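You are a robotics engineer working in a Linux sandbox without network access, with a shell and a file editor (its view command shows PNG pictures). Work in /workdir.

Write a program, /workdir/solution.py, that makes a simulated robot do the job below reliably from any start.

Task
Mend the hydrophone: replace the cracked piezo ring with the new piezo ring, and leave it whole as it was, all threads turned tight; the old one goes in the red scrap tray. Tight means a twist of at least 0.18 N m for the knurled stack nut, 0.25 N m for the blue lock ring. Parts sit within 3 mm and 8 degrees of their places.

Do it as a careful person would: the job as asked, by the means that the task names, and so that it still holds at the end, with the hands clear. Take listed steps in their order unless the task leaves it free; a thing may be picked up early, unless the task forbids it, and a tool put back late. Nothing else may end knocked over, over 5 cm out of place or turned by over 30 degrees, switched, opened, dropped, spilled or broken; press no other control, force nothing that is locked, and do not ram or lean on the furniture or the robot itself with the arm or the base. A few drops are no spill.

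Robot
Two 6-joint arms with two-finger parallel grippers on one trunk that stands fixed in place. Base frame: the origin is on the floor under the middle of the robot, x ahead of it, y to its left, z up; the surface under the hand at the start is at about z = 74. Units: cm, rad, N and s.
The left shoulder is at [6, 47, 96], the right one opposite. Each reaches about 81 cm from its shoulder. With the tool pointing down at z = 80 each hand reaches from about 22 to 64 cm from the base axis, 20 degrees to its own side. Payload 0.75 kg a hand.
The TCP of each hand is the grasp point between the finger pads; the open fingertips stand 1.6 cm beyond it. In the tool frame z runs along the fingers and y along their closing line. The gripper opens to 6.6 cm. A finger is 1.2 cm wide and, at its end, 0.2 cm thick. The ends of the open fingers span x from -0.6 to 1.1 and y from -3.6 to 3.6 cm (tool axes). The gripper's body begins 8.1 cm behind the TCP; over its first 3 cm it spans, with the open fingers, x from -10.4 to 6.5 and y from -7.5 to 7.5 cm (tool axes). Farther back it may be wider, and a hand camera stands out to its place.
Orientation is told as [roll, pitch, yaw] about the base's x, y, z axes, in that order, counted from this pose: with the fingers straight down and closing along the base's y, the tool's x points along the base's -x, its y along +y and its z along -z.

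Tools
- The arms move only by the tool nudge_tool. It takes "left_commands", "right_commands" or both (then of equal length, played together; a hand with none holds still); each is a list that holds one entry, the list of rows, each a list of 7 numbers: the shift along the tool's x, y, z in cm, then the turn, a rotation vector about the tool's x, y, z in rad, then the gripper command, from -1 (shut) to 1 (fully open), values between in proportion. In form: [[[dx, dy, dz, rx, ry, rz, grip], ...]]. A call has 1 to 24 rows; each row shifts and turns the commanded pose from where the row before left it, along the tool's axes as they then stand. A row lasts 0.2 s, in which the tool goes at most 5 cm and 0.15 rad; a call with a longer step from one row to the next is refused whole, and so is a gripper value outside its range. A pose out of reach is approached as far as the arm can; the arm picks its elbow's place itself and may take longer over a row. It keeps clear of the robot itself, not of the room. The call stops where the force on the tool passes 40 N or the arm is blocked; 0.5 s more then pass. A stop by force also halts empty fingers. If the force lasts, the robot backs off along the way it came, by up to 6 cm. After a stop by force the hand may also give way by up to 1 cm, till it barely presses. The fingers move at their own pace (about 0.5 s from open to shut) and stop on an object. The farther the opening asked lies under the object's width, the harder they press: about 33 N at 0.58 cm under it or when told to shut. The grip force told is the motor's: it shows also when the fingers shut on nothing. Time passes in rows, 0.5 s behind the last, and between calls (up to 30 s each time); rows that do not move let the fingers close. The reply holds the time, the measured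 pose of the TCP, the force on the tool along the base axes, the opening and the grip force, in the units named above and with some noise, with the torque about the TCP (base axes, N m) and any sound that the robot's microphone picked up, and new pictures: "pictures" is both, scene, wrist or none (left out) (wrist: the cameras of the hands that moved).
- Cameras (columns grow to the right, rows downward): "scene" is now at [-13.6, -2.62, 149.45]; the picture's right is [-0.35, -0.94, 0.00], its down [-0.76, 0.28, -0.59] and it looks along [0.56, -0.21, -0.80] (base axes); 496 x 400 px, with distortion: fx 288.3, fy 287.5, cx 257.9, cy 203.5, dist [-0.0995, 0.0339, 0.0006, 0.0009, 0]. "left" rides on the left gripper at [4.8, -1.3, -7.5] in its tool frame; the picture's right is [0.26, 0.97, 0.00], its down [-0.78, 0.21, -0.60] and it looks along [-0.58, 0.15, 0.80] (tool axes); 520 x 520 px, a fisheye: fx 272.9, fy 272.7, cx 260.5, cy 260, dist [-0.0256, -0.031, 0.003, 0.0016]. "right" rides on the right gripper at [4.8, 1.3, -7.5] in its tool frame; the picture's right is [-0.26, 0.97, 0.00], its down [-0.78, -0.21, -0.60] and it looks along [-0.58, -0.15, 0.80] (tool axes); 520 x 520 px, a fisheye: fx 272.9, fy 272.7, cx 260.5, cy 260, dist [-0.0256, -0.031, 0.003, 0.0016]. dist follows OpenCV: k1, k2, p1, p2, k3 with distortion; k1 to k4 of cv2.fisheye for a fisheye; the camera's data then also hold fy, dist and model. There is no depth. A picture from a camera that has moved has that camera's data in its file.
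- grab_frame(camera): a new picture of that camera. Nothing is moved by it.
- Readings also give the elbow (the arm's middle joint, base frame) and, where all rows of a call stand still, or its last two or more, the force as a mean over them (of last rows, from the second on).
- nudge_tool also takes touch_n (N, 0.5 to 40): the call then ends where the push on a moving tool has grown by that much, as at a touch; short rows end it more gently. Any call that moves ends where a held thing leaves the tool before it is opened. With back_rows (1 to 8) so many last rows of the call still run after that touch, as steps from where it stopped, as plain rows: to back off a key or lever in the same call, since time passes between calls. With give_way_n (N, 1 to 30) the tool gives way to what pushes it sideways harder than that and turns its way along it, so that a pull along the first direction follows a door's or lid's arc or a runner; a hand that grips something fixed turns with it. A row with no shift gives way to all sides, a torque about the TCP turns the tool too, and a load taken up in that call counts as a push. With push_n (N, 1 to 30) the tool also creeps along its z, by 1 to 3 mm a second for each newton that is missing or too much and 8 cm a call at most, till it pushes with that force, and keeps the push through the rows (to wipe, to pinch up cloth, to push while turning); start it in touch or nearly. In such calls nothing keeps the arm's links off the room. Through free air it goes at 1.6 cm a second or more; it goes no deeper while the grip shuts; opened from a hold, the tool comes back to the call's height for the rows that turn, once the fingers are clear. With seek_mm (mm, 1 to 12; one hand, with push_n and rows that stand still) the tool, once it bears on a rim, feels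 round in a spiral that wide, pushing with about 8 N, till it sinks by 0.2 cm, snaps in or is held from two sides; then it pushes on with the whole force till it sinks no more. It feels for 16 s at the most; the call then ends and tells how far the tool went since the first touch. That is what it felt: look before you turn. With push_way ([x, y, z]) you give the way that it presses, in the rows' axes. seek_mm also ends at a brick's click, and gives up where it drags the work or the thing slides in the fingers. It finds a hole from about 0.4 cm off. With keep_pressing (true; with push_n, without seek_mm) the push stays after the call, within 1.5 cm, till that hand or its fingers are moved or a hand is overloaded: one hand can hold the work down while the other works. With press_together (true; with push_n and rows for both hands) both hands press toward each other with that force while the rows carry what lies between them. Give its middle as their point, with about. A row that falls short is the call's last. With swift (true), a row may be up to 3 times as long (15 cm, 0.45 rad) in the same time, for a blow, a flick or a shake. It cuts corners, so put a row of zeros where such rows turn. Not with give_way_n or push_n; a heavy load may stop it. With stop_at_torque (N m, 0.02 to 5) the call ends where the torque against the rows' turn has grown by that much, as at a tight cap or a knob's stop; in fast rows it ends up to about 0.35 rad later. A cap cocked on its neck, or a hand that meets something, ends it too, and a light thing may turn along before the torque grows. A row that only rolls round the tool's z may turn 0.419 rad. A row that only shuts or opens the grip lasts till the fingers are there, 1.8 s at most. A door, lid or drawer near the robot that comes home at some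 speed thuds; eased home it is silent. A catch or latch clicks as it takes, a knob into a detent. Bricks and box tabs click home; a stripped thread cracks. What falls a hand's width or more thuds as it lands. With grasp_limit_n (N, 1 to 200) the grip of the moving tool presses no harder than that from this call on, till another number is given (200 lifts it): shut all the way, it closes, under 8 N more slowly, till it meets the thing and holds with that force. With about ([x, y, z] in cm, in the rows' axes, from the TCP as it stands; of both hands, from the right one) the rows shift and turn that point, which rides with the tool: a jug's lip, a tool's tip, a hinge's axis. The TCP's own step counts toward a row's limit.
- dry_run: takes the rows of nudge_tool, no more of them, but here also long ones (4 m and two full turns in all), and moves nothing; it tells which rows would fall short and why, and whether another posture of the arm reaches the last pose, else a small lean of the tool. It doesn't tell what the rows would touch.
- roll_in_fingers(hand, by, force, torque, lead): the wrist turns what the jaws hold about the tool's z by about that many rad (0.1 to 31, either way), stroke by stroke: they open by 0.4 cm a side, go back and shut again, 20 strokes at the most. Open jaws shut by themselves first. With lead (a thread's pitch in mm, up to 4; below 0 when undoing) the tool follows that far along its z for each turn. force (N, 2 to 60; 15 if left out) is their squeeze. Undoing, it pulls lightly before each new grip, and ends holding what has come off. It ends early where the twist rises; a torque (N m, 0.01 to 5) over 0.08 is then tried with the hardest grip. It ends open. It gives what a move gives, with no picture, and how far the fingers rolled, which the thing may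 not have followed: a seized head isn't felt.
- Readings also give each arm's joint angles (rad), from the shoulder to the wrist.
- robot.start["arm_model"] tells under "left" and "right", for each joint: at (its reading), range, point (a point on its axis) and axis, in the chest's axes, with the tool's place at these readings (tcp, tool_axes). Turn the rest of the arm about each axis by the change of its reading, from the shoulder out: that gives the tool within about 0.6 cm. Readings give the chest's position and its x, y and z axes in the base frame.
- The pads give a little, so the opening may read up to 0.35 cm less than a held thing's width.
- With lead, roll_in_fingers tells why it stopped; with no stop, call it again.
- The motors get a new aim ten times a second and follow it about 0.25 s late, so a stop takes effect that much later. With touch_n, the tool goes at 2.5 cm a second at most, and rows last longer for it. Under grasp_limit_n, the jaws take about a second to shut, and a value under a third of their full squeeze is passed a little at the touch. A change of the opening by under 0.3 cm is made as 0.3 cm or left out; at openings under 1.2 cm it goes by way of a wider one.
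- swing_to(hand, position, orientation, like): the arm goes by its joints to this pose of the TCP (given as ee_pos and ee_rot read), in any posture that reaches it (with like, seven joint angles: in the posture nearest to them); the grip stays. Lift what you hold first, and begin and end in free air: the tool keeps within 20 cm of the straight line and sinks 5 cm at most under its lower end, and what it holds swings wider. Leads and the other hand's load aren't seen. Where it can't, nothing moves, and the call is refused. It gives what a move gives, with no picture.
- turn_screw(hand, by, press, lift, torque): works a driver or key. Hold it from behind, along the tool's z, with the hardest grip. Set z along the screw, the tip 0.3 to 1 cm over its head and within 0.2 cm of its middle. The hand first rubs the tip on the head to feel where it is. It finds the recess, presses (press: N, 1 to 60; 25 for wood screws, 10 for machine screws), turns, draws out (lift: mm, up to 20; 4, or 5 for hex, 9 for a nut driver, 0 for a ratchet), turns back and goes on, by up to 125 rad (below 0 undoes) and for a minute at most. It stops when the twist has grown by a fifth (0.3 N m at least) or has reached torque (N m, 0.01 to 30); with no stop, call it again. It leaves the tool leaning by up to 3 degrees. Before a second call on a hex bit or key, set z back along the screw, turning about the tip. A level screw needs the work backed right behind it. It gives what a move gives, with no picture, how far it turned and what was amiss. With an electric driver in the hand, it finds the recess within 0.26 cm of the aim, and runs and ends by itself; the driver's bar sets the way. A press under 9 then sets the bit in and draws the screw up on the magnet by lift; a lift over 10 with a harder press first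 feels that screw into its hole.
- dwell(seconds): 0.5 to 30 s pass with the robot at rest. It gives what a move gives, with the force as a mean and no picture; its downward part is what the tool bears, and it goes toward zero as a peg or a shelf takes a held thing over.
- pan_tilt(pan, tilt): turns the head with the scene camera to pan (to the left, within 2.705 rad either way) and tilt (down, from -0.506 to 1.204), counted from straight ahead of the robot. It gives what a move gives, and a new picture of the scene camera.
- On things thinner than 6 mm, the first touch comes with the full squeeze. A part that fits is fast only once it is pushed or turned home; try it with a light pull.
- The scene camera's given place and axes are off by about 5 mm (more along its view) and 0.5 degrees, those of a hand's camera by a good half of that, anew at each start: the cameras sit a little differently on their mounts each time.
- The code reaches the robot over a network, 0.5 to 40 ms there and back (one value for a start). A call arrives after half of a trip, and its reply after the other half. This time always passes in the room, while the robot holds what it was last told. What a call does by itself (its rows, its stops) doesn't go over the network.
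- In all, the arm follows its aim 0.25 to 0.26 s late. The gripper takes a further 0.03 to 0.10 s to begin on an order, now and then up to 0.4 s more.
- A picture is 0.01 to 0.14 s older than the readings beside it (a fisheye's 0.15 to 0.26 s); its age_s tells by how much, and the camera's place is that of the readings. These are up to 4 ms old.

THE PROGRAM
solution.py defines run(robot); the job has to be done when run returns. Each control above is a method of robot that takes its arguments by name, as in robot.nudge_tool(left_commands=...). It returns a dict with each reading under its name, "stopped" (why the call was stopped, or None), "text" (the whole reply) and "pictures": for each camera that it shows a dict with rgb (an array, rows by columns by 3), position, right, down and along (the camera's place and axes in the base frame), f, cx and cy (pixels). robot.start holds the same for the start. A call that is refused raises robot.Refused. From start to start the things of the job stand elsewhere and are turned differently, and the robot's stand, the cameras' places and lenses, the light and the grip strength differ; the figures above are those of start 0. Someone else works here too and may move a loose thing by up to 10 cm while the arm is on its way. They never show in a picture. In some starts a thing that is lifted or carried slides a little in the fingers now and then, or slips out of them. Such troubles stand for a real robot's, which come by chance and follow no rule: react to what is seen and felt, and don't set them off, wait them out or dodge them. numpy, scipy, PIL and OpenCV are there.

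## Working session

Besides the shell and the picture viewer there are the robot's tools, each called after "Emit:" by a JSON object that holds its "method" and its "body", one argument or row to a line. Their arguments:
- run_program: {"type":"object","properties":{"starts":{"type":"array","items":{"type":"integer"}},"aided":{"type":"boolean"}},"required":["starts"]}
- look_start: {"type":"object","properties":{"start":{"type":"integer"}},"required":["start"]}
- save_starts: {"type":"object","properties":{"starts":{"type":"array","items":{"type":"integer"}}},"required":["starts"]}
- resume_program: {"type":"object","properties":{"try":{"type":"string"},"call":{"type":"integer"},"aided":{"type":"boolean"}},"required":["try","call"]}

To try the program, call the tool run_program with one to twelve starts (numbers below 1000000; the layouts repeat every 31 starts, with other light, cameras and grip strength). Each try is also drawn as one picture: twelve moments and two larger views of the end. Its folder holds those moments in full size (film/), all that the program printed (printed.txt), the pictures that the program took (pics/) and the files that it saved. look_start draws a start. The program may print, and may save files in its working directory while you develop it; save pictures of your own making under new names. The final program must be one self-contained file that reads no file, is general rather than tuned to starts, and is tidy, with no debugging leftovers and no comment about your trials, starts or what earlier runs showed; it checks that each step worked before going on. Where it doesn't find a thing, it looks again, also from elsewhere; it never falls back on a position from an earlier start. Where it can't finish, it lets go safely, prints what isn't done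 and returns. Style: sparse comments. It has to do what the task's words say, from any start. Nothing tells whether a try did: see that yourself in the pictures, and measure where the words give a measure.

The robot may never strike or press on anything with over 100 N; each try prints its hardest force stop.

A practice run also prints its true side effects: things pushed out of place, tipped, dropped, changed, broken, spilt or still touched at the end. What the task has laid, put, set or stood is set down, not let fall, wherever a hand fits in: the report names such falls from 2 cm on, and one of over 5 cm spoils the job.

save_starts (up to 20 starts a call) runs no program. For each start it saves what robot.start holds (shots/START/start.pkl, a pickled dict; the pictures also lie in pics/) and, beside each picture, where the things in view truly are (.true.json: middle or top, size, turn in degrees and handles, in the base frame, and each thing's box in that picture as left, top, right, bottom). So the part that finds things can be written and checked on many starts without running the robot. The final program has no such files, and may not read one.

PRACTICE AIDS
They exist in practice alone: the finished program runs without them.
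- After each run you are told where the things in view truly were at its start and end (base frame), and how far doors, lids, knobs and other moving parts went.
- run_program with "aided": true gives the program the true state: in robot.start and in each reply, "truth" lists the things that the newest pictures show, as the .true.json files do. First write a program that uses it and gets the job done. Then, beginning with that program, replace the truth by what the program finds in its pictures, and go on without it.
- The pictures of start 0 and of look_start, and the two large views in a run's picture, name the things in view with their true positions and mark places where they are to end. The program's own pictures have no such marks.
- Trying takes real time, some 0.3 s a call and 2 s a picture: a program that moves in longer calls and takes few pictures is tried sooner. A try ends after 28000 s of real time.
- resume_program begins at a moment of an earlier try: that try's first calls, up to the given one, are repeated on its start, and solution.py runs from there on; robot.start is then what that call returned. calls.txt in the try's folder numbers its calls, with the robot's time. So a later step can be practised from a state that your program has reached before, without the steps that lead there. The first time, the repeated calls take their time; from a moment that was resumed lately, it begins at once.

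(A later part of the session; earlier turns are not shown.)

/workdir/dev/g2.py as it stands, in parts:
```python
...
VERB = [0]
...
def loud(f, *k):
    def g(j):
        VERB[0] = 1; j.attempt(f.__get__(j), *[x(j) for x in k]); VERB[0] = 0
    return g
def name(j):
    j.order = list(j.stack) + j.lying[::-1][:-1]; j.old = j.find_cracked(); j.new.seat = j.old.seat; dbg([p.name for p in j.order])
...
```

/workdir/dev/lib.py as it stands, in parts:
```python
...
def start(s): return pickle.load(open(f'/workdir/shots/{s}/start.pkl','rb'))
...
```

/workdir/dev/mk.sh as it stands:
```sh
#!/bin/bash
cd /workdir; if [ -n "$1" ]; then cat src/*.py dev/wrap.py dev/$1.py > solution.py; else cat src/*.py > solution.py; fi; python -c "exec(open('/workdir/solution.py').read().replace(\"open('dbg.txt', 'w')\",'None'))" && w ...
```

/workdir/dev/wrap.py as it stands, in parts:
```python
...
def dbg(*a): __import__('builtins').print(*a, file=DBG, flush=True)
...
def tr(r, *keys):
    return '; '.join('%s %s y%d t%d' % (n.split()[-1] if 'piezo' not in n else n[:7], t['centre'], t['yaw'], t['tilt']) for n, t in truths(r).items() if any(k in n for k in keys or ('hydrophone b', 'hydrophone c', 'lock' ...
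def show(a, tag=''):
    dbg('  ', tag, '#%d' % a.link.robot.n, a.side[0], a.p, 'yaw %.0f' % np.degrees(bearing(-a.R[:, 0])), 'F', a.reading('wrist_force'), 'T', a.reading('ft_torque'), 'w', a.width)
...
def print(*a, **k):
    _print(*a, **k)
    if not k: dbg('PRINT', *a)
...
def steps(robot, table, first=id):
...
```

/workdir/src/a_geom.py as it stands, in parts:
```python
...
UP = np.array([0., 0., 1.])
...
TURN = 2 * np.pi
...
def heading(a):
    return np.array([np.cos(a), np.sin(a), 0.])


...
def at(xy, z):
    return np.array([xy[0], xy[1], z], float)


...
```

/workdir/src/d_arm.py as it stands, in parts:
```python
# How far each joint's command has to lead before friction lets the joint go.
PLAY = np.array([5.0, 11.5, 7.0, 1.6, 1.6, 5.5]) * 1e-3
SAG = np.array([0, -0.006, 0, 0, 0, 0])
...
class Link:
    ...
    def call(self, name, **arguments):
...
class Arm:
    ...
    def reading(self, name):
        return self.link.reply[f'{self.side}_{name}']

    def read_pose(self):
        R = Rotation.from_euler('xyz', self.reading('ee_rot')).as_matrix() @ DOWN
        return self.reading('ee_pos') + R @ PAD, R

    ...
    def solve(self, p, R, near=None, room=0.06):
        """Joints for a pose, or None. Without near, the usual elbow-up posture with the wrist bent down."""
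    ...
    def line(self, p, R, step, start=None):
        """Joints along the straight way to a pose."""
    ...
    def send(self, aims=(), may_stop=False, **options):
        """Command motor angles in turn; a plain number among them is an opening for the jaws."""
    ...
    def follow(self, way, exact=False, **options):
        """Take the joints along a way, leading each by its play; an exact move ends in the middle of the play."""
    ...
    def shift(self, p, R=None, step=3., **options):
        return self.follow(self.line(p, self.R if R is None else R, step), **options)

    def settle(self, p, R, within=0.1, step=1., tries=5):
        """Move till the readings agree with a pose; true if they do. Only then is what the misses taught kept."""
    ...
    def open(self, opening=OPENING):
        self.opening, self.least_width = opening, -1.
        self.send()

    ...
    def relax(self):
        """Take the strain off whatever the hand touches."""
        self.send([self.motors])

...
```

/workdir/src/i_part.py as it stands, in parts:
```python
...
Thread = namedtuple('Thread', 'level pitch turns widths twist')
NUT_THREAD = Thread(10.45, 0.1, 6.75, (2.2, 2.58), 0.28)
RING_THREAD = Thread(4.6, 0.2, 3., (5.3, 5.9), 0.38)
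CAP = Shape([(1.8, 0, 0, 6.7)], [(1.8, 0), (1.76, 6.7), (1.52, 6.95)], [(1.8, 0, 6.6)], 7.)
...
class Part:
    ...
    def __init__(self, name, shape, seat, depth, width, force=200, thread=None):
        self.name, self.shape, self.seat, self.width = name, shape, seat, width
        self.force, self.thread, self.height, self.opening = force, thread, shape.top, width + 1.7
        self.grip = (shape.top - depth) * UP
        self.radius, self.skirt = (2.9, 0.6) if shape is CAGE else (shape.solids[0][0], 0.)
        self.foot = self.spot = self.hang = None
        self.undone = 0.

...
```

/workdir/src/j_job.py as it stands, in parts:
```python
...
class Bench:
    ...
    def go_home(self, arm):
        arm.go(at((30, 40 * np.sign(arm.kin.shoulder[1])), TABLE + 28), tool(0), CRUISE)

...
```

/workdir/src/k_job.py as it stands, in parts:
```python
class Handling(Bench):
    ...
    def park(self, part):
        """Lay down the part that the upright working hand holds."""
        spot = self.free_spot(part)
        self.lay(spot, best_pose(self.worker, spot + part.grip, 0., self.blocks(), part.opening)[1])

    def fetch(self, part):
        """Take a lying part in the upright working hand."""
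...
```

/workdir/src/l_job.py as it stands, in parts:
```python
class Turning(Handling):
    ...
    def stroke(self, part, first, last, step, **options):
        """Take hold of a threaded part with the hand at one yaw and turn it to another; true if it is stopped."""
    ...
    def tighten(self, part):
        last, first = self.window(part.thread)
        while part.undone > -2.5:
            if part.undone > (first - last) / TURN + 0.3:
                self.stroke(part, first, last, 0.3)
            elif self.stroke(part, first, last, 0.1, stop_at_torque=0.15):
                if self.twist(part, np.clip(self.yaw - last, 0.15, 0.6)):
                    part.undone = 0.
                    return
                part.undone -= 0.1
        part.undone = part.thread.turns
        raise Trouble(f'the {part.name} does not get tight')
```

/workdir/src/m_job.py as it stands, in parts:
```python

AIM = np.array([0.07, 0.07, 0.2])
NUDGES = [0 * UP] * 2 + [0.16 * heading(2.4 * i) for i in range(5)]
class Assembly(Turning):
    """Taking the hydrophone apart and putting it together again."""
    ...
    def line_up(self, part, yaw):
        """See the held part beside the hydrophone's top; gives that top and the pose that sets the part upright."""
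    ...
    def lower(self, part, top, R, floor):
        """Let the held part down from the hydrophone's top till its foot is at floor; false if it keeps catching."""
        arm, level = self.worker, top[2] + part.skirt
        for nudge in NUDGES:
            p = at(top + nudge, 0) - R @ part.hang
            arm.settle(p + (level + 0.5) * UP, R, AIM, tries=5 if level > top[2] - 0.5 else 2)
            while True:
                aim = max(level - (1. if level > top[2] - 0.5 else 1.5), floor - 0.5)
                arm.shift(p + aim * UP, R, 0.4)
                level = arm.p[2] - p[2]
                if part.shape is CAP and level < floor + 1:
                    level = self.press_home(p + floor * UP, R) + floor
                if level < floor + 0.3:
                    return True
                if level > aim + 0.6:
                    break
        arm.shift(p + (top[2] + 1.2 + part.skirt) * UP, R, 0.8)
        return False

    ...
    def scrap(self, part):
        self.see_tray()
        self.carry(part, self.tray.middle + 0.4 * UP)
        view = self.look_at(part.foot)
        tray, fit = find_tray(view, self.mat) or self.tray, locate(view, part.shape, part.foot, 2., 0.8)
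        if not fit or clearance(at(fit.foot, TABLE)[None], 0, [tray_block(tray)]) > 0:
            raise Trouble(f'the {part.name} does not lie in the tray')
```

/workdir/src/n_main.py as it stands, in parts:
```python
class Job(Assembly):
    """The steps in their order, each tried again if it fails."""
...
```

```bash
cd /workdir; cat dev/w5.py; cat dev/w4.py; cat dev/plot.py; ls runs/034_start1 runs/035_start1 | head -40; cat runs/034_start1/dbg.txt | awk '/bare done/{f=1} /on3 done/{f=0} f' | cut -c1-200 | head -150
```

```text
from lib import *
def chain(*parts):
    L=[]
    for run,n in parts: l=load(run); L+=l[:n+1] if not L else l[1:n+1]
    return L
def table(L,side):
    s0=L[0][2]; K=Kinematics(s0,side); p,R=readpose(s0,side); out=[]; qprev=joints(K,s0,side); qc=qprev
    for i,(n,k,r) in enumerate(L[1:],1):
        if side+'_commands' not in k: continue
        q=joints(K,r,side); seq=[qc]
        for row in k[side+'_commands'][0]:
            p=p+R@np.array(row[:3]); R=R@rotation(row[3:6]); qc=K.inverse(p+R@PAD,R,qc)[0]; seq.append(qc)
        if r['stopped']: p,R=readpose(r,side); qc=q
        else: out.append(dict(i=i,q0=qprev,q=q,seq=np.array(seq),F=np.array(r[side+'_wrist_force']),w=r[side+'_grip_width'],swift=k.get('swift',False),p=K.forward(q)[0],K=K))
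        qprev=q
    return out
if __name__=='__main__':
    L=chain(('031_start1',113),('032_start1',54),('033_start1',68),('034_start1',168))
    T=table(L,'right'); pickle.dump([{k:v for k,v in t.items() if k!='K'} for t in T],open('/tmp/T.pkl','wb'))
    ims=[]
    for j in range(6):
        X=[];Y=[];C=[];N=[]
        for t in T:
            d=t['q'][j]-t['q0'][j]
            if abs(t['F'][2])>5.5 or abs(d)<.002 or t['swift']: continue
            s=np.sign(d); peak=(t['seq'][-4:,j]*s).max()*s
            X.append(t['i']);Y.append((peak-t['q'][j])*1e3);C.append(s)
        X,Y,C=map(np.array,(X,Y,C)); ims.append(scatter(X,Y,C,w=480,h=300,title='j%d'%(j+1)))
        print(j+1,'up %.1f +-%.1f'%(np.median(Y[C>0]),Y[C>0].std()),'down %.1f +-%.1f'%(np.median(Y[C<0]),Y[C<0].std()),len(X))
    grid(ims,3)
from lib import *
run=sys.argv[1]; L=load(run); side=sys.argv[2]; a,b=map(int,sys.argv[3:5])
p,R=readpose(L[0][2],side); np.set_printoptions(precision=2)
for i,(n,k,r) in enumerate(L[1:],1):
    if side+'_commands' not in k: continue
    p0=p; rows=k[side+'_commands'][0]
    for row in rows: p=p+R@np.array(row[:3]); R=R@rotation(row[3:6])
    P,Q=readpose(r,side)
    if a<=i<=b: print(i,len(rows),'sw' if k.get('swift') else '  ','move',(p-p0).round(1),'at',P.round(1),'err',(P-p).round(2),(rotvec(Q@R.T)*1e3).round(0),'F',r[side+'_wrist_force'],[l[:110] for l in r['text'].split('\n') if not l.startswith(('t:','left_','right_','chest','head','left joints','right joints','stops so far'))] or '')
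import numpy as np, cv2
def scatter(x,y,c=None,w=260,h=200,line=False,title=''):
    im=np.full((h,w,3),255,np.uint8); x=np.asarray(x,float); y=np.asarray(y,float)
    x0,x1,y0,y1=x.min(),x.max()+1e-9,y.min(),y.max()+1e-9
    f=lambda a,b:(int(10+(a-x0)/(x1-x0)*(w-20)),int(h-22-(b-y0)/(y1-y0)*(h-40)))
    cv2.line(im,f(0,y0),f(0,y1),(200,200,200)); cv2.line(im,f(x0,0),f(x1,0),(200,200,200))
    for i in range(len(x)):
        col=(0,0,0) if c is None else ((0,0,255) if c[i]>0 else (255,0,0) if c[i]<0 else (0,160,0))
        cv2.circle(im,f(x[i],y[i]),2,col,-1)
        if line and i: cv2.line(im,f(x[i-1],y[i-1]),f(x[i],y[i]),(120,120,120))
    cv2.putText(im,'x %.4g..%.4g %s'%(x0,x1,title),(2,h-5),0,.4,(0,0,0)); cv2.putText(im,'y %.4g..%.4g'%(y0,y1),(2,12),0,.4,(0,0,0))
    cv2.rectangle(im,(0,0),(w-1,h-1),(0,0,0)); return im
def grid(ims,n,path='/tmp/a.png'):
    ims=list(ims)
    while len(ims)%n: ims.append(np.zeros_like(ims[0]))
    cv2.imwrite(path,np.vstack([np.hstack(ims[i:i+n]) for i in range(0,len(ims),n)]))
runs/034_start1:
calls.txt
ck_245.pkl
ck_255.pkl
ck_259.pkl
ck_317.pkl
ck_336.pkl
ck_354.pkl
ck_385.pkl
ck_463.pkl
dbg.txt
film
film.png
log.pkl
pics
printed.txt
solution.py
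views.pkl

runs/035_start1:
dbg.txt
film
film.png
pics
printed.txt
solution.py
== bare done #259 t=536 real 752 calls 112 body [43.6, -8.4, 79.5] y69 t0
     fit #261 h1.4 [ 39.67 -31.04  73.97] tilt [-0.6  0. ] s 0.80
     settle #262 True [-0.07  0.15  0.15] bias [ 0.17 -0.33  0.31]
     settle #266 True [-0.01 -0.04 -0.  ] bias [ 0.09 -0.49  0.19]
   grip #267 r [ 39.69 -31.13  74.48] yaw 26 F [2.6, 2.1, -0.1] T [-0.03, 0.1, -0.02] w 2.62
     fit #269 h1.4 [41.14 -7.39 86.16] tilt [-0.3  1.5] s 0.58
     fit #269 h4.8 [44.38 -8.7  73.96] tilt [ 0.2 -0. ] s 0.88
   lined up new piezo ring [44.39 -8.71 84.9 ] hang [-0.08 -0.04  0.75] tilt [ 1.5  0.3 -0. ] body [43.6, -8.4, 79.5] y69 t0; piezo r [41.1, -7.4, 86.9] y159 t1; piezo r [43.2, -27.4, 74.7] y-42 t0; r
     settle #274 False [ 0.04 -0.2  -0.  ] bias [ 0.04 -0.24  0.75]
     shift #275 to [44.45 -8.79 84.65] off [ 0.15 -0.11  1.02] F [2.7, 2.4, 11.9] piezo r [44.5, -8.9, 85.7] y159 t1  y69 t0
     settle #280 False [ 0.03 -0.06  0.25] bias [ 0.04 -0.24  0.75]
     shift #281 to [44.45 -8.79 84.67] off [ 0.18 -0.02  0.98] F [-0.9, -0.2, 12.8] piezo r [44.5, -8.8, 85.7] y159 t1  y69 t0
     settle #286 False [-0.1  -0.    0.22] bias [ 0.16 -0.15  0.37]
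     shift #287 to [44.61 -8.79 84.65] off [0.13 0.04 1.04] F [-7.1, -6.6, 12.9] piezo r [44.6, -8.7, 85.7] y159 t1  y69 t0
     settle #292 False [ 0.1  -0.03  0.04] bias [ 0.08 -0.11  0.88]
     shift #293 to [44.33 -8.68 84.69] off [ 0.03 -0.03  0.61] F [0.7, 1.0, 2.7] piezo r [44.3, -8.7, 85.3] y159 t1  y69 t0
     settle #298 False [ 0.23  0.05 -0.05] bias [ 0.1  -0.26  0.2 ]
     shift #299 to [44.46 -8.95 84.3 ] off [0.31 0.09 1.36] F [0.6, -0.5, 17.4] piezo r [44.6, -8.8, 85.6] y159 t2  y69 t0
     settle #304 False [ 0.08 -0.17 -0.09] bias [-0.06 -0.12  0.16]
     shift #305 to [44.55 -8.66 84.65] off [0.25 0.01 0.97] F [-3.9, -3.8, 15.3] piezo r [44.7, -8.6, 85.7] y159 t2  y69 t1
     settle #310 False [0.07 0.15 0.4 ] bias [-0.06 -0.12  0.16]
     shift #311 to [44.29 -8.81 84.62] off [ 0.09  0.07 -0.24] F [1.5, 1.1, 1.9] piezo r [44.3, -8.7, 84.4] y159 t2  y69 t0
     shift #312 to [44.29 -8.81 82.88] off [ 0.09  0.05 -0.22] F [2.1, 1.2, 1.7] piezo r [44.3, -8.7, 82.7] y159 t2  y69 t0
     shift #313 to [44.29 -8.81 81.16] off [ 0.13  0.06 -0.21] F [1.3, 0.9, 1.7] piezo r [44.3, -8.7, 80.9] y159 t2  y69 t0
     shift #314 to [44.29 -8.81 79.75] off [0.14 0.09 0.43] F [1.3, 1.8, 12.1] piezo r [44.3, -8.7, 80.2] y159 t0  y69 t0
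     fit #317 h1.4 [44.31 -8.68 79.33] tilt [ 0.4 -0.1] s 0.51
== on0 done #317 t=621 real 949 calls 307 body [43.6, -8.4, 79.5] y69 t0
     fit #319 h0.8 [ 40.03 -17.25  73.84] tilt [0.1 0.1] s 0.76
     settle #320 True [ 0.01 -0.17 -0.19] bias [-0.06 -0.06  0.23]
     settle #321 True [ 0.05 -0.02 -0.1 ] bias [-0.08 -0.06  0.26]
   grip #322 r [ 40.08 -17.28  74.22] yaw 21 F [-0.9, -0.6, 0.0] T [-0.04, 0.04, 0.06] w 2.7
     fit #324 h0.8 [41.15 -7.15 86.53] tilt [ 1.9 -1.1] s 0.70
     fit #324 h4.8 [44.41 -8.68 73.92] tilt [0.1 0. ] s 0.92
   lined up brass electrode [44.43 -8.69 84.9 ] hang [-0.05 -0.05  0.21] tilt [-1.1 -1.9 -0. ] body [43.6, -8.4, 79.5] y69 t0; electrode [41.1, -7.2, 86.9] y62 t1
     settle #329 False [-0.11  0.07 -0.08] bias [ 0.06 -0.17  0.7 ]
     shift #330 to [44.45 -8.74 84.12] off [-0.06  0.05  0.26] F [0.8, 0.6, 2.3] electrode [44.3, -8.7, 84.6] y62 t3  y69 t0
     shift #331 to [44.45 -8.74 82.88] off [0.02 0.08 0.25] F [-0.6, 0.5, 2.2] electrode [44.4, -8.6, 83.3] y63 t3  y69 t0
     shift #332 to [44.45 -8.74 81.63] off [0.   0.08 0.38] F [1.3, 1.7, 1.7] electrode [44.4, -8.6, 82.2] y62 t3  y69 t0
     shift #333 to [44.45 -8.74 80.62] off [0.04 0.08 0.52] F [1.0, 2.3, 4.2] electrode [44.4, -8.6, 81.3] y62 t2  y69 t0
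     fit #336 h0.8 [44.38 -8.72 80.98] tilt [ 0.4 -0.8] s 0.61
== on1 done #336 t=652 real 1012 calls 368 body [43.6, -8.4, 79.5] y69 t0
     fit #338 h1.4 [ 43.32 -27.37  73.89] tilt [-0.3 -0.4] s 0.78
     settle #340 True [0.12 0.05 0.16] bias [-0.07 -0.26  0.22]
     settle #341 True [-0.01  0.02  0.05] bias [-0.07 -0.26  0.21]
   grip #342 r [ 43.39 -27.44  74.49] yaw 48 F [0.7, -1.1, 0.6] T [0.05, -0.08, 0.05] w 2.73
     fit #344 h1.4 [41.13 -7.41 86.44] tilt [0.2 1.3] s 0.62
     fit #344 h4.8 [44.41 -8.7  73.95] tilt [ 0.2 -0. ] s 0.89
   lined up upper piezo ring [44.42 -8.7  84.9 ] hang [ 0.01 -0.03  0.49] tilt [ 1.3 -0.2 -0. ] body [43.6, -8.4, 79.5] y69 t0; piezo r [41.1, -7.4, 87.2] y69 t1; ring [49.6, -16.3, 74.7] y104 t0; cra
     settle #349 False [0.01 0.11 0.24] bias [-0.07 -0.26  0.21]
     shift #350 to [44.4  -8.73 84.39] off [-0.03  0.02 -0.24] F [0.9, 1.1, 2.2] piezo r [44.4, -8.7, 84.4] y69 t0  y69 t0
     shift #351 to [44.4  -8.73 82.65] off [-0.03 -0.03 -0.2 ] F [0.7, 2.1, 2.2] piezo r [44.3, -8.7, 82.7] y69 t0  y69 t0
     fit #354 h1.4 [44.35 -8.66 81.62] tilt [ 0.3 -0.6] s 0.57
== on2 done #354 t=681 real 1088 calls 443 body [43.6, -8.4, 79.5] y69 t0
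     fit #356 h1.0 [ 43.65 -22.25  73.9 ] tilt [ 1.  -0.3] s 0.77
     settle #357 True [-0.16  0.07  0.01] bias [-0.01 -0.29  0.2 ]
     settle #358 True [-0.07  0.11 -0.  ] bias [ 0.01 -0.33  0.2 ]
   grip #359 r [ 43.47 -22.16  74.38] yaw 3 F [-3.0, -2.0, -0.2] T [0.05, -0.04, -0.05] w 2.7
     fit #361 h1.0 [41.37 -7.29 86.38] tilt [ 0.9 -0.8] s 0.70
     fit #361 h4.8 [44.45 -8.69 73.95] tilt [ 0.2 -0. ] s 0.85
   lined up green insulator [44.46 -8.7  84.9 ] hang [-0.11 -0.05  0.38] tilt [-0.8 -0.9 -0. ] body [43.6, -8.4, 79.5] y69 t0; insulator [41.3, -7.3, 86.9] y89 t0
     settle #366 False [ 0.05 -0.03  0.18] bias [-0.02 -0.14  0.77]
     shift #367 to [44.54 -8.78 84.28] off [0.25 0.1  1.05] F [3.4, 3.6, 11.3] insulator [44.6, -8.6, 85.5] y89 t2  y69 t0
     settle #370 True [ 0.03 -0.01  0.15] bias [-0.01 -0.08  0.69]
     shift #371 to [44.54 -8.78 84.33] off [0.23 0.12 0.99] F [2.4, 3.1, 10.6] insulator [44.6, -8.6, 85.5] y89 t2  y69 t0
     settle #374 True [-0.01  0.03  0.18] bias [ 0.05 -0.08  0.64]
     shift #375 to [44.7  -8.78 84.32] off [0.21 0.24 1.02] F [2.8, 3.5, 11.2] insulator [44.7, -8.5, 85.5] y89 t2  y69 t0
     settle #380 False [ 0.02 -0.1  -0.02] bias [ 0.09 -0.25  0.71]
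     shift #381 to [44.42 -8.67 84.34] off [ 0.08 -0.01  0.22] F [1.2, 2.9, 1.5] insulator [44.4, -8.6, 84.7] y89 t2  y69 t0
     shift #382 to [44.42 -8.67 83.06] off [ 0.13 -0.    0.45] F [2.0, 3.7, 6.6] insulator [44.4, -8.6, 83.6] y89 t2  y69 t0
     fit #385 h1.0 [44.45 -8.62 83.07] tilt [ 1.  -0.2] s 0.70
```

```bash
cd /workdir; python - <<'E'
import re
def sub(f,a,b):
    s=open(f).read(); assert a in s,(f,a); open(f,'w').write(s.replace(a,b))
sub('src/d_arm.py','[5.0, 11.5, 7.0, 1.6, 1.6, 5.5]','[6.0, 14.0, 7.5, 1.6, 1.6, 5.0]')
sub('src/i_part.py','Thread(10.45, 0.1, 6.75,','Thread(10.45, 0.1, 5.8,')
sub('src/i_part.py','self.foot = self.spot = self.hang = None','self.foot = self.spot = self.hang = self.lost = None')
sub('src/l_job.py','''            if part.undone > (first - last) / TURN + 0.3:
                self.stroke(part, first, last, 0.3)
            elif self.stroke(part, first, last, 0.1, stop_at_torque=0.15):
''','''            near = part.undone < (first - last) / TURN + 0.5
            if self.stroke(part, first, last, 0.1 if near else 0.25, stop_at_torque=0.1):
''')
sub('src/m_job.py','''                if level > aim + 0.6:''','''                if level > aim + 0.75:''')
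sub('src/m_job.py','AIM = np.array([0.07, 0.07, 0.2])','AIM = np.array([0.09, 0.09, 0.3])')
E
cat > dev/g3.py <<'E'
exec(open('/workdir/dev/g2.py').read().split('def run(robot)')[0])
def extra(r): return [l[:400] for l in r['text'].split('\n') if not l.startswith(('t:','left_','right_','chest','head','left joints','right joints','stops so far'))]
def feel(j, force, mm):
    a = j.worker; t0 = a.link.reply['t']; p0 = a.p; w0 = time.time()
    r = a.link.call('nudge_tool', **{a.side + '_commands': [[[0, 0, 0, 0, 0, 0, -1.]] * 2]}, push_n=force, seek_mm=mm, push_way=(-UP @ a.read_pose()[1]).tolist())
    dbg('     FEEL #%d' % a.link.robot.n, 'dt %.1f real %.0f' % (r['t'] - t0, time.time() - w0), 'from', p0, 'moved', a.p - p0, 'F', a.reading('wrist_force'), a.width, tr(r, 'body', j.held[1].name.split()[-1] if 'piezo' not in j.held[1].name else 'piezo ring'), extra(r))
    a.command = a.read_pose()
def wiggle(j, p, R, radius=.25, pitch=.11, n=20):
    a = j.worker; way = a.line(p, R, .3)
    for s in np.sqrt(np.arange(1, n + 1) / n):
        way.append(a.solve(p + s * radius * heading(s * TURN * radius / pitch), R, way[-1]))
    t0 = a.link.reply['t']; r = a.follow(way)
    dbg('     WIGGLE #%d' % a.link.robot.n, 'dt %.1f' % (r['t'] - t0), 'off', a.p - p, 'F', a.reading('wrist_force'), a.width, tr(r, 'body', 'piezo ring'))
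def trials(j):
    a, part = j.worker, j.new; VERB[0] = 1
    j.fetch(part); top, R = j.line_up(part, j.square); top = at((44.34, -8.70), top[2])
    for k, ang in enumerate([0, 2, 4, 1, 3, 5, 0.5, 3.5]):
        p = top + (.15 if k < 6 else .25) * heading(ang) - R @ part.hang
        dbg('  TRIAL', k); a.settle(p + .5 * UP, R, np.array([.15, .15, .3]), tries=4)
        if k % 2: wiggle(j, p - .7 * UP, R)
        else: feel(j, 6, 4)
        a.shift(at(top - R @ part.hang, p[2] + 1), R, .8)
    j.park(part)
_lower = Assembly.lower
def lower(j, part, top, R, floor):
    a = j.worker; p = at(top, 0) - R @ part.hang
    for _ in range(2):
        a.settle(p + (top[2] + part.skirt + .5) * UP, R, np.array([.12, .12, .3]), tries=3)
        feel(j, 25 if part.shape is CAP else 6, 4)
        dbg('     level %.2f' % (a.p[2] - p[2] - floor))
        if a.p[2] - p[2] < floor + .3:
            a.send(); show(a, 'after'); a.relax(); show(a, 'relaxed'); return True
    return _lower(j, part, top, R, floor)
Assembly.lower = lower
def run(robot):
    if robot.start['t'] == 0: return print(time.ctime())
    T = [('around', None), ('name', name)]
    T += [('off%d' % i, loud(Job.take_off, lambda j: j.stack[-1])) for i in range(2, 7)] + [('bare', trials)]
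    T += [('on%d' % i, loud(Job.put_on, lambda j, i=i: j.order[i] if i else j.new)) for i in range(7)]
    T += [('unhold', Job.unhold), ('scrap', lambda j: j.scrap(j.old)), ('back', Job.put_back), ('home', lambda j: [j.go_home(a) for a in j.arms])]
    steps(robot, T, fresh)
E
python - <<'E'
s=open('/workdir/dev/g3.py').read().split('\n',1)[1]
open('/workdir/dev/g3.py','w').write(open('/workdir/dev/g2.py').read().split('def run(robot)')[0]+s)
E
dev/mk.sh g3; grep -n "resumed\|done" runs/034_start1/dbg.txt | head
```

```text
1805 solution.py
1:resumed /workdir/runs/033_start1/ck_235.pkl off4
10:== off5 done #245 t=510 real 697 calls 57 body [43.6, -8.4, 79.5] y69 t0
19:== off6 done #255 t=530 real 739 calls 99 body [43.6, -8.4, 79.5] y69 t0
20:== bare done #259 t=536 real 752 calls 112 body [43.6, -8.4, 79.5] y69 t0
46:== on0 done #317 t=621 real 949 calls 307 body [43.6, -8.4, 79.5] y69 t0
60:== on1 done #336 t=652 real 1012 calls 368 body [43.6, -8.4, 79.5] y69 t0
72:== on2 done #354 t=681 real 1088 calls 443 body [43.6, -8.4, 79.5] y69 t0
90:== on3 done #385 t=730 real 1221 calls 573 body [43.6, -8.4, 79.5] y69 t0
180:== on3 done #463 t=891 real 1766 calls 1115 body [44.0, -8.1, 79.5] y70 t1
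```

Emit:
{"method": "resume_program", "body": {
  "try": "033_start1",
  "call": 235,
  "aided": true
}}

```text
start 1: the program ran to its end; ended at 1352 s after 373 calls; force stops 0; side effects: none; picture: runs/036_start1/film.png
truly, at the start (base frame, cm): hydrophone body middle [45.4, -7.0, 79.5], turned -87.0 degrees; piezo ring middle [50.5, 6.1, 74.7], turned 87.0 degrees; yellow guard cage middle [44.7, -7.0, 82.7], turned -87.0 degrees; black hydrophone cap middle [44.7, -7.0, 82.3], turned -87.0 degrees; blue lock ring middle [44.7, -7.0, 78.9], turned -87.0 degrees; red scrap tray top [39.5, 2.8, 74.4], turned -177.0 degrees; red scrap tray middle [39.5, 2.8, 75.2], turned -177.0 degrees; yellow jack plug middle [33.1, 26.9, 74.7], turned 177.0 degrees; red jack plug middle [36.8, 26.9, 74.7], turned 177.0 degrees; white jack plug middle [29.4, 26.9, 74.7], turned 177.0 degrees; blue jack plug middle [40.5, 26.9, 74.7], turned 177.0 degrees; green jack plug middle [44.2, 26.9, 74.7], turned 177.0 degrees; microphone foot middle [38.1, -42.9, 76.4], turned -105.0 degrees; microphone foot middle [31.1, -42.9, 76.4], turned -80.0 degrees; microphone foot middle [45.1, -42.9, 76.4], turned -65.0 degrees; hydrophone leaflet middle [71.8, -10.1, 87.3], turned -97.0 degrees
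truly, at the end (base frame, cm): hydrophone body middle [44.8, -8.8, 79.5], turned -90.0 degrees; yellow guard cage middle [44.0, -8.8, 82.7], turned -86.0 degrees; black hydrophone cap middle [44.0, -8.8, 82.4], turned -85.0 degrees; blue lock ring middle [44.0, -8.8, 78.9], turned 9.0 degrees; cracked piezo ring middle [39.5, 2.3, 75.1], turned -18.0 degrees; red scrap tray top [39.6, 2.9, 74.4], turned -177.0 degrees; microphone foot middle [31.1, -42.9, 76.4], turned -80.0 degrees; microphone foot middle [38.1, -42.9, 76.4], turned -105.0 degrees; pink piezo washer middle [31.1, -51.1, 74.4], turned -90.0 degrees; white jack plug middle [29.4, 26.9, 74.7], turned 177.0 degrees; yellow jack plug middle [33.1, 26.9, 74.7], turned 177.0 degrees; red jack plug middle [36.8, 26.9, 74.7], turned 177.0 degrees; pink piezo washer middle [38.1, -51.1, 74.4], turned -90.0 degrees; microphone foot middle [45.1, -42.9, 76.4], turned -65.0 degrees; blue jack plug middle [40.5, 26.9, 74.7], turned 177.0 degrees; green jack plug middle [44.2, 26.9, 74.7], turned 177.0 degrees
Trying again: the right hand lost its load at [ 50.  -15.9  93. ].
```

```bash
cd /workdir; cat runs/036_start1/dbg.txt | awk '/off6 done/{f=1} /on0 done/{f=0} f' | cut -c1-520
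```

```text
== off6 done #257 t=532 real 103 calls 98 body [43.6, -8.4, 79.5] y69 t0
     fit #259 h1.4 [ 39.71 -31.08  73.89] tilt [-1.2 -0.2] s 0.80
     settle #264 True [ 0.01 -0.07  0.08] bias [ 0.06 -0.39  0.46]
     settle #266 True [-0.02 -0.1   0.17] bias [ 0.05 -0.36  0.31]
   grip #267 r [ 39.76 -31.14  74.63] yaw 26 F [0.4, 0.1, -0.2] T [0.0, -0.03, 0.0] w 2.62
     fit #269 h1.4 [41.02 -7.33 86.48] tilt [0.6 0.6] s 0.61
     fit #269 h4.8 [44.34 -8.72 73.95] tilt [0.1 0. ] s 0.92
   lined up new piezo ring [44.35 -8.73 84.9 ] hang [-0.04 -0.04  0.63] tilt [ 0.6 -0.6  0. ] body [43.6, -8.4, 79.5] y69 t0; piezo r [41.0, -7.3, 87.2] y159 t1; piezo r [43.2, -27.4, 74.7] y-42 t0; ring [49.6, -16.3, 74.7] y104 t0; cracked [38.2, -22.2, 74.7] y-51 t0
  TRIAL 0
     settle #272 True [ 0.   -0.13  0.03] bias [ 0.04 -0.13  0.59]
     FEEL #273 dt 17.9 real 46 from [44.51 -8.87 86.05] moved [ 0.51  0.27 -0.45] F [7.4, 7.2, 6.9] 2.62 body [43.6, -8.4, 79.5] y69 t0; piezo r [44.9, -8.6, 85.7] y158 t2; piezo r [43.2, -27.4, 74.7] y-42 t0; cracked [38.2, -22.2, 74.7] y-51 t0 ['the right tool went since the first touch: [0.16, -0.06, 0.01]']
     shift #274 to [44.36 -8.74 86.53] off [-0.48 -0.29 -0.28] F [0.3, 0.7, -4.3] piezo r [43.8, -9.0, 86.3] y160 t2  y69 t0
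  TRIAL 1
     settle #278 False [-0.29 -0.22 -0.16] bias [ 0.04 -0.13  0.59]
     WIGGLE #280 dt 6.1 off [-0.18 -0.15  0.76] F [-3.8, -5.8, 11.4] 2.62 body [43.6, -8.4, 79.5] y69 t0; piezo r [44.0, -8.7, 85.6] y160 t1; piezo r [43.2, -27.4, 74.7] y-42 t0; cracked [38.2, -22.2, 74.7] y-51 t0
     shift #281 to [44.36 -8.74 86.53] off [-0.51 -0.32 -0.34] F [0.1, 1.7, -4.3] piezo r [43.8, -9.1, 86.3] y160 t2  y69 t0
  TRIAL 2
     settle #285 True [-0.07 -0.02 -0.04] bias [0.45 0.14 0.13]
     FEEL #286 dt 21.7 real 61 from [44.18 -8.88 85.99] moved [ 0.22  0.09 -5.86] F [-1.2, 0.6, 7.8] 2.62 body [43.6, -8.4, 79.5] y69 t0; piezo r [44.3, -8.8, 80.2] y160 t1; piezo r [43.2, -27.4, 74.7] y-42 t0; cracked [38.2, -22.2, 74.7] y-51 t0 ['the right tool went since the first touch: [0.02, -0.05, -0.02]']
     shift #287 to [44.36 -8.74 86.53] off [ 0.06 -0.03 -1.29] F [0.1, 0.1, -4.3] piezo r [44.4, -8.8, 85.3] y159 t2  y69 t0
  TRIAL 3
     settle #291 False [ 0.02 -0.14 -0.28] bias [0.45 0.14 0.13]
     WIGGLE #293 dt 6.1 off [ 0.15 -0.07 -1.45] F [-0.3, 0.0, 2.3] 2.62 body [43.7, -8.4, 79.5] y69 t0; piezo r [44.5, -8.7, 83.4] y159 t2; piezo r [43.2, -27.4, 74.7] y-42 t0; cracked [38.2, -22.2, 74.7] y-51 t0
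     shift #294 to [44.36 -8.74 86.53] off [ 0.11 -0.11 -1.26] F [9.1, 9.9, -2.1] piezo r [44.4, -8.8, 85.4] y159 t2  y69 t0
  TRIAL 4
     settle #298 False [0.33 0.09 0.36] bias [0.45 0.14 0.13]
   !! #299 stopped in row 2 (right hand): it sank and bears again, or is held from two sides; the commanded pose is now the measured one None
     FEEL #299 dt 11.5 real 31 from [44.54 -8.64 86.39] moved [-0.07 -0.17 -6.28] F [-2.6, -1.2, 0.1] 2.62 body [43.7, -8.4, 79.5] y69 t0; piezo r [44.4, -8.8, 80.2] y159 t0; piezo r [43.2, -27.4, 74.7] y-42 t0; cracked [38.2, -22.2, 74.7] y-51 t0 ['the right tool went since the first touch: [-0.27, -0.38, -5.45]', 'stopped in row 2 (right hand): it sank and bears again, or is held from two sides; the commanded pose is now the measured one']
     shift #300 to [44.36 -8.74 86.53] off [0.26 0.12 0.06] F [1.1, -0.2, -4.4] piezo r [44.5, -8.6, 86.7] y159 t0  y69 t0
  TRIAL 5
     settle #302 True [0.09 0.05 0.06] bias [ 0.34 -0.08  0.09]
     WIGGLE #304 dt 6.2 off [ 0.09  0.13 -0.13] F [-1.4, -2.0, 1.6] 2.62 body [43.7, -8.4, 79.5] y69 t0; piezo r [44.4, -8.7, 84.8] y159 t0; piezo r [43.2, -27.4, 74.7] y-42 t0; cracked [38.2, -22.2, 74.7] y-51 t0
     shift #305 to [44.36 -8.74 86.53] off [ 0.09 -0.01 -0.02] F [0.9, 1.1, -4.2] piezo r [44.4, -8.8, 86.6] y159 t0  y69 t0
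  TRIAL 6
     settle #306 True [0.05 0.03 0.09] bias [ 0.32 -0.09  0.06]
     FEEL #307 dt 18.1 real 40 from [44.62 -8.59 86.12] moved [ 0.53  0.26 -0.57] F [7.0, 3.1, 7.2] 2.62 body [43.7, -8.4, 79.5] y69 t0; piezo r [45.1, -8.3, 85.7] y159 t2; piezo r [43.2, -27.4, 74.7] y-42 t0; cracked [38.2, -22.2, 74.7] y-51 t0 ['the right tool went since the first touch: [0.18, -0.04, 0.0]']
     shift #308 to [44.36 -8.74 86.53] off [-1.11  0.63 -0.91] F [3.1, 3.3, -2.7] piezo r [43.2, -8.1, 85.7] y160 t1  y69 t0
  TRIAL 7
     settle #312 False [-0.31 -0.18 -0.02] bias [ 0.32 -0.09  0.06]
     WIGGLE #314 dt 6.2 off [-0.74  1.08  0.34] F [7.1, 7.3, 4.8] 2.62 body [43.7, -8.4, 79.5] y69 t0; piezo r [43.3, -7.7, 85.4] y159 t12; piezo r [43.2, -27.4, 74.7] y-42 t0; cracked [38.2, -22.2, 74.7] y-51 t0
     shift #315 to [44.36 -8.74 86.53] off [-1.07  0.55 -0.66] F [-0.7, 0.1, -4.1] piezo r [43.2, -8.2, 86.1] y159 t12  y69 t0
     settle #319 True [-0.24  0.13 -0.  ] bias [ 1.2  -0.76  0.19]
     shift #320 to [ 39.7  -30.98  74.33] off [-0.56  0.03  0.21] F [-7.2, -3.0, 17.2] piezo r [39.1, -30.9, 74.7] y26 t0  y69 t0
== bare done #321 t=707 real 521 calls 514 body [43.7, -8.4, 79.5] y69 t0
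     fit #323 h1.4 [ 39.23 -30.93  73.93] tilt [-1.3 -0.1] s 0.81
     settle #325 True [-0.27 -0.07 -0.05] bias [ 1.61 -0.71  0.27]
     settle #326 True [-0.01  0.07 -0.07] bias [ 1.62 -0.73  0.3 ]
   grip #327 r [ 39.23 -30.87  74.41] yaw 26 F [-3.3, -1.7, -0.7] T [0.03, -0.06, -0.04] w 2.6
     fit #329 h1.4 [41.34 -7.32 86.08] tilt [2.3 0.6] s 0.60
     fit #329 h4.8 [44.5  -8.65 73.95] tilt [ 0.1 -0.1] s 0.88
   lined up new piezo ring [44.51 -8.66 84.9 ] hang [ 0.12 -0.01  0.41] tilt [ 0.6 -2.3  0. ] body [43.7, -8.4, 79.5] y69 t0; piezo r [41.3, -7.4, 86.8] y159 t2; piezo r [43.2, -27.4, 74.7] y-42 t0; ring [49.6, -16.3, 74.7] y104 t0; cracked [38.2, -22.2, 74.7] y-51 t0
     settle #332 True [-0.05 -0.01 -0.14] bias [ 1.6  -0.81  0.85]
   !! #333 stopped in row 2 (right hand): it sank and bears again, or is held from two sides; the commanded pose is now the measured one None
     FEEL #333 dt 10.6 real 14 from [44.34 -8.63 85.67] moved [ 0.14 -0.08 -5.57] F [-1.6, -2.7, 0.9] 2.6 body [43.7, -8.4, 79.5] y69 t0; piezo r [44.5, -8.7, 80.2] y160 t0; piezo r [43.2, -27.4, 74.7] y-42 t0; cracked [38.2, -22.2, 74.7] y-51 t0 ['the right tool went since the first touch: [-0.22, -0.4, -5.45]', 'stopped in row 2 (right hand): it sank and bears again, or is held from two sides; the commanded pose is now the measured one']
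     level 0.19
   after #334 r [44.48 -8.7  80.1 ] yaw 160 F [-1.6, -1.9, -0.1] T [0.01, -0.06, -0.02] w 2.6
   relaxed #335 r [44.65 -8.59 81.02] yaw 161 F [-10.3, -6.4, -1.9] T [-0.03, -0.07, -0.04] w 2.6
     fit #338 h1.4 [44.72 -8.67 79.99] tilt [ 0.3 -0.5] s 0.54
```

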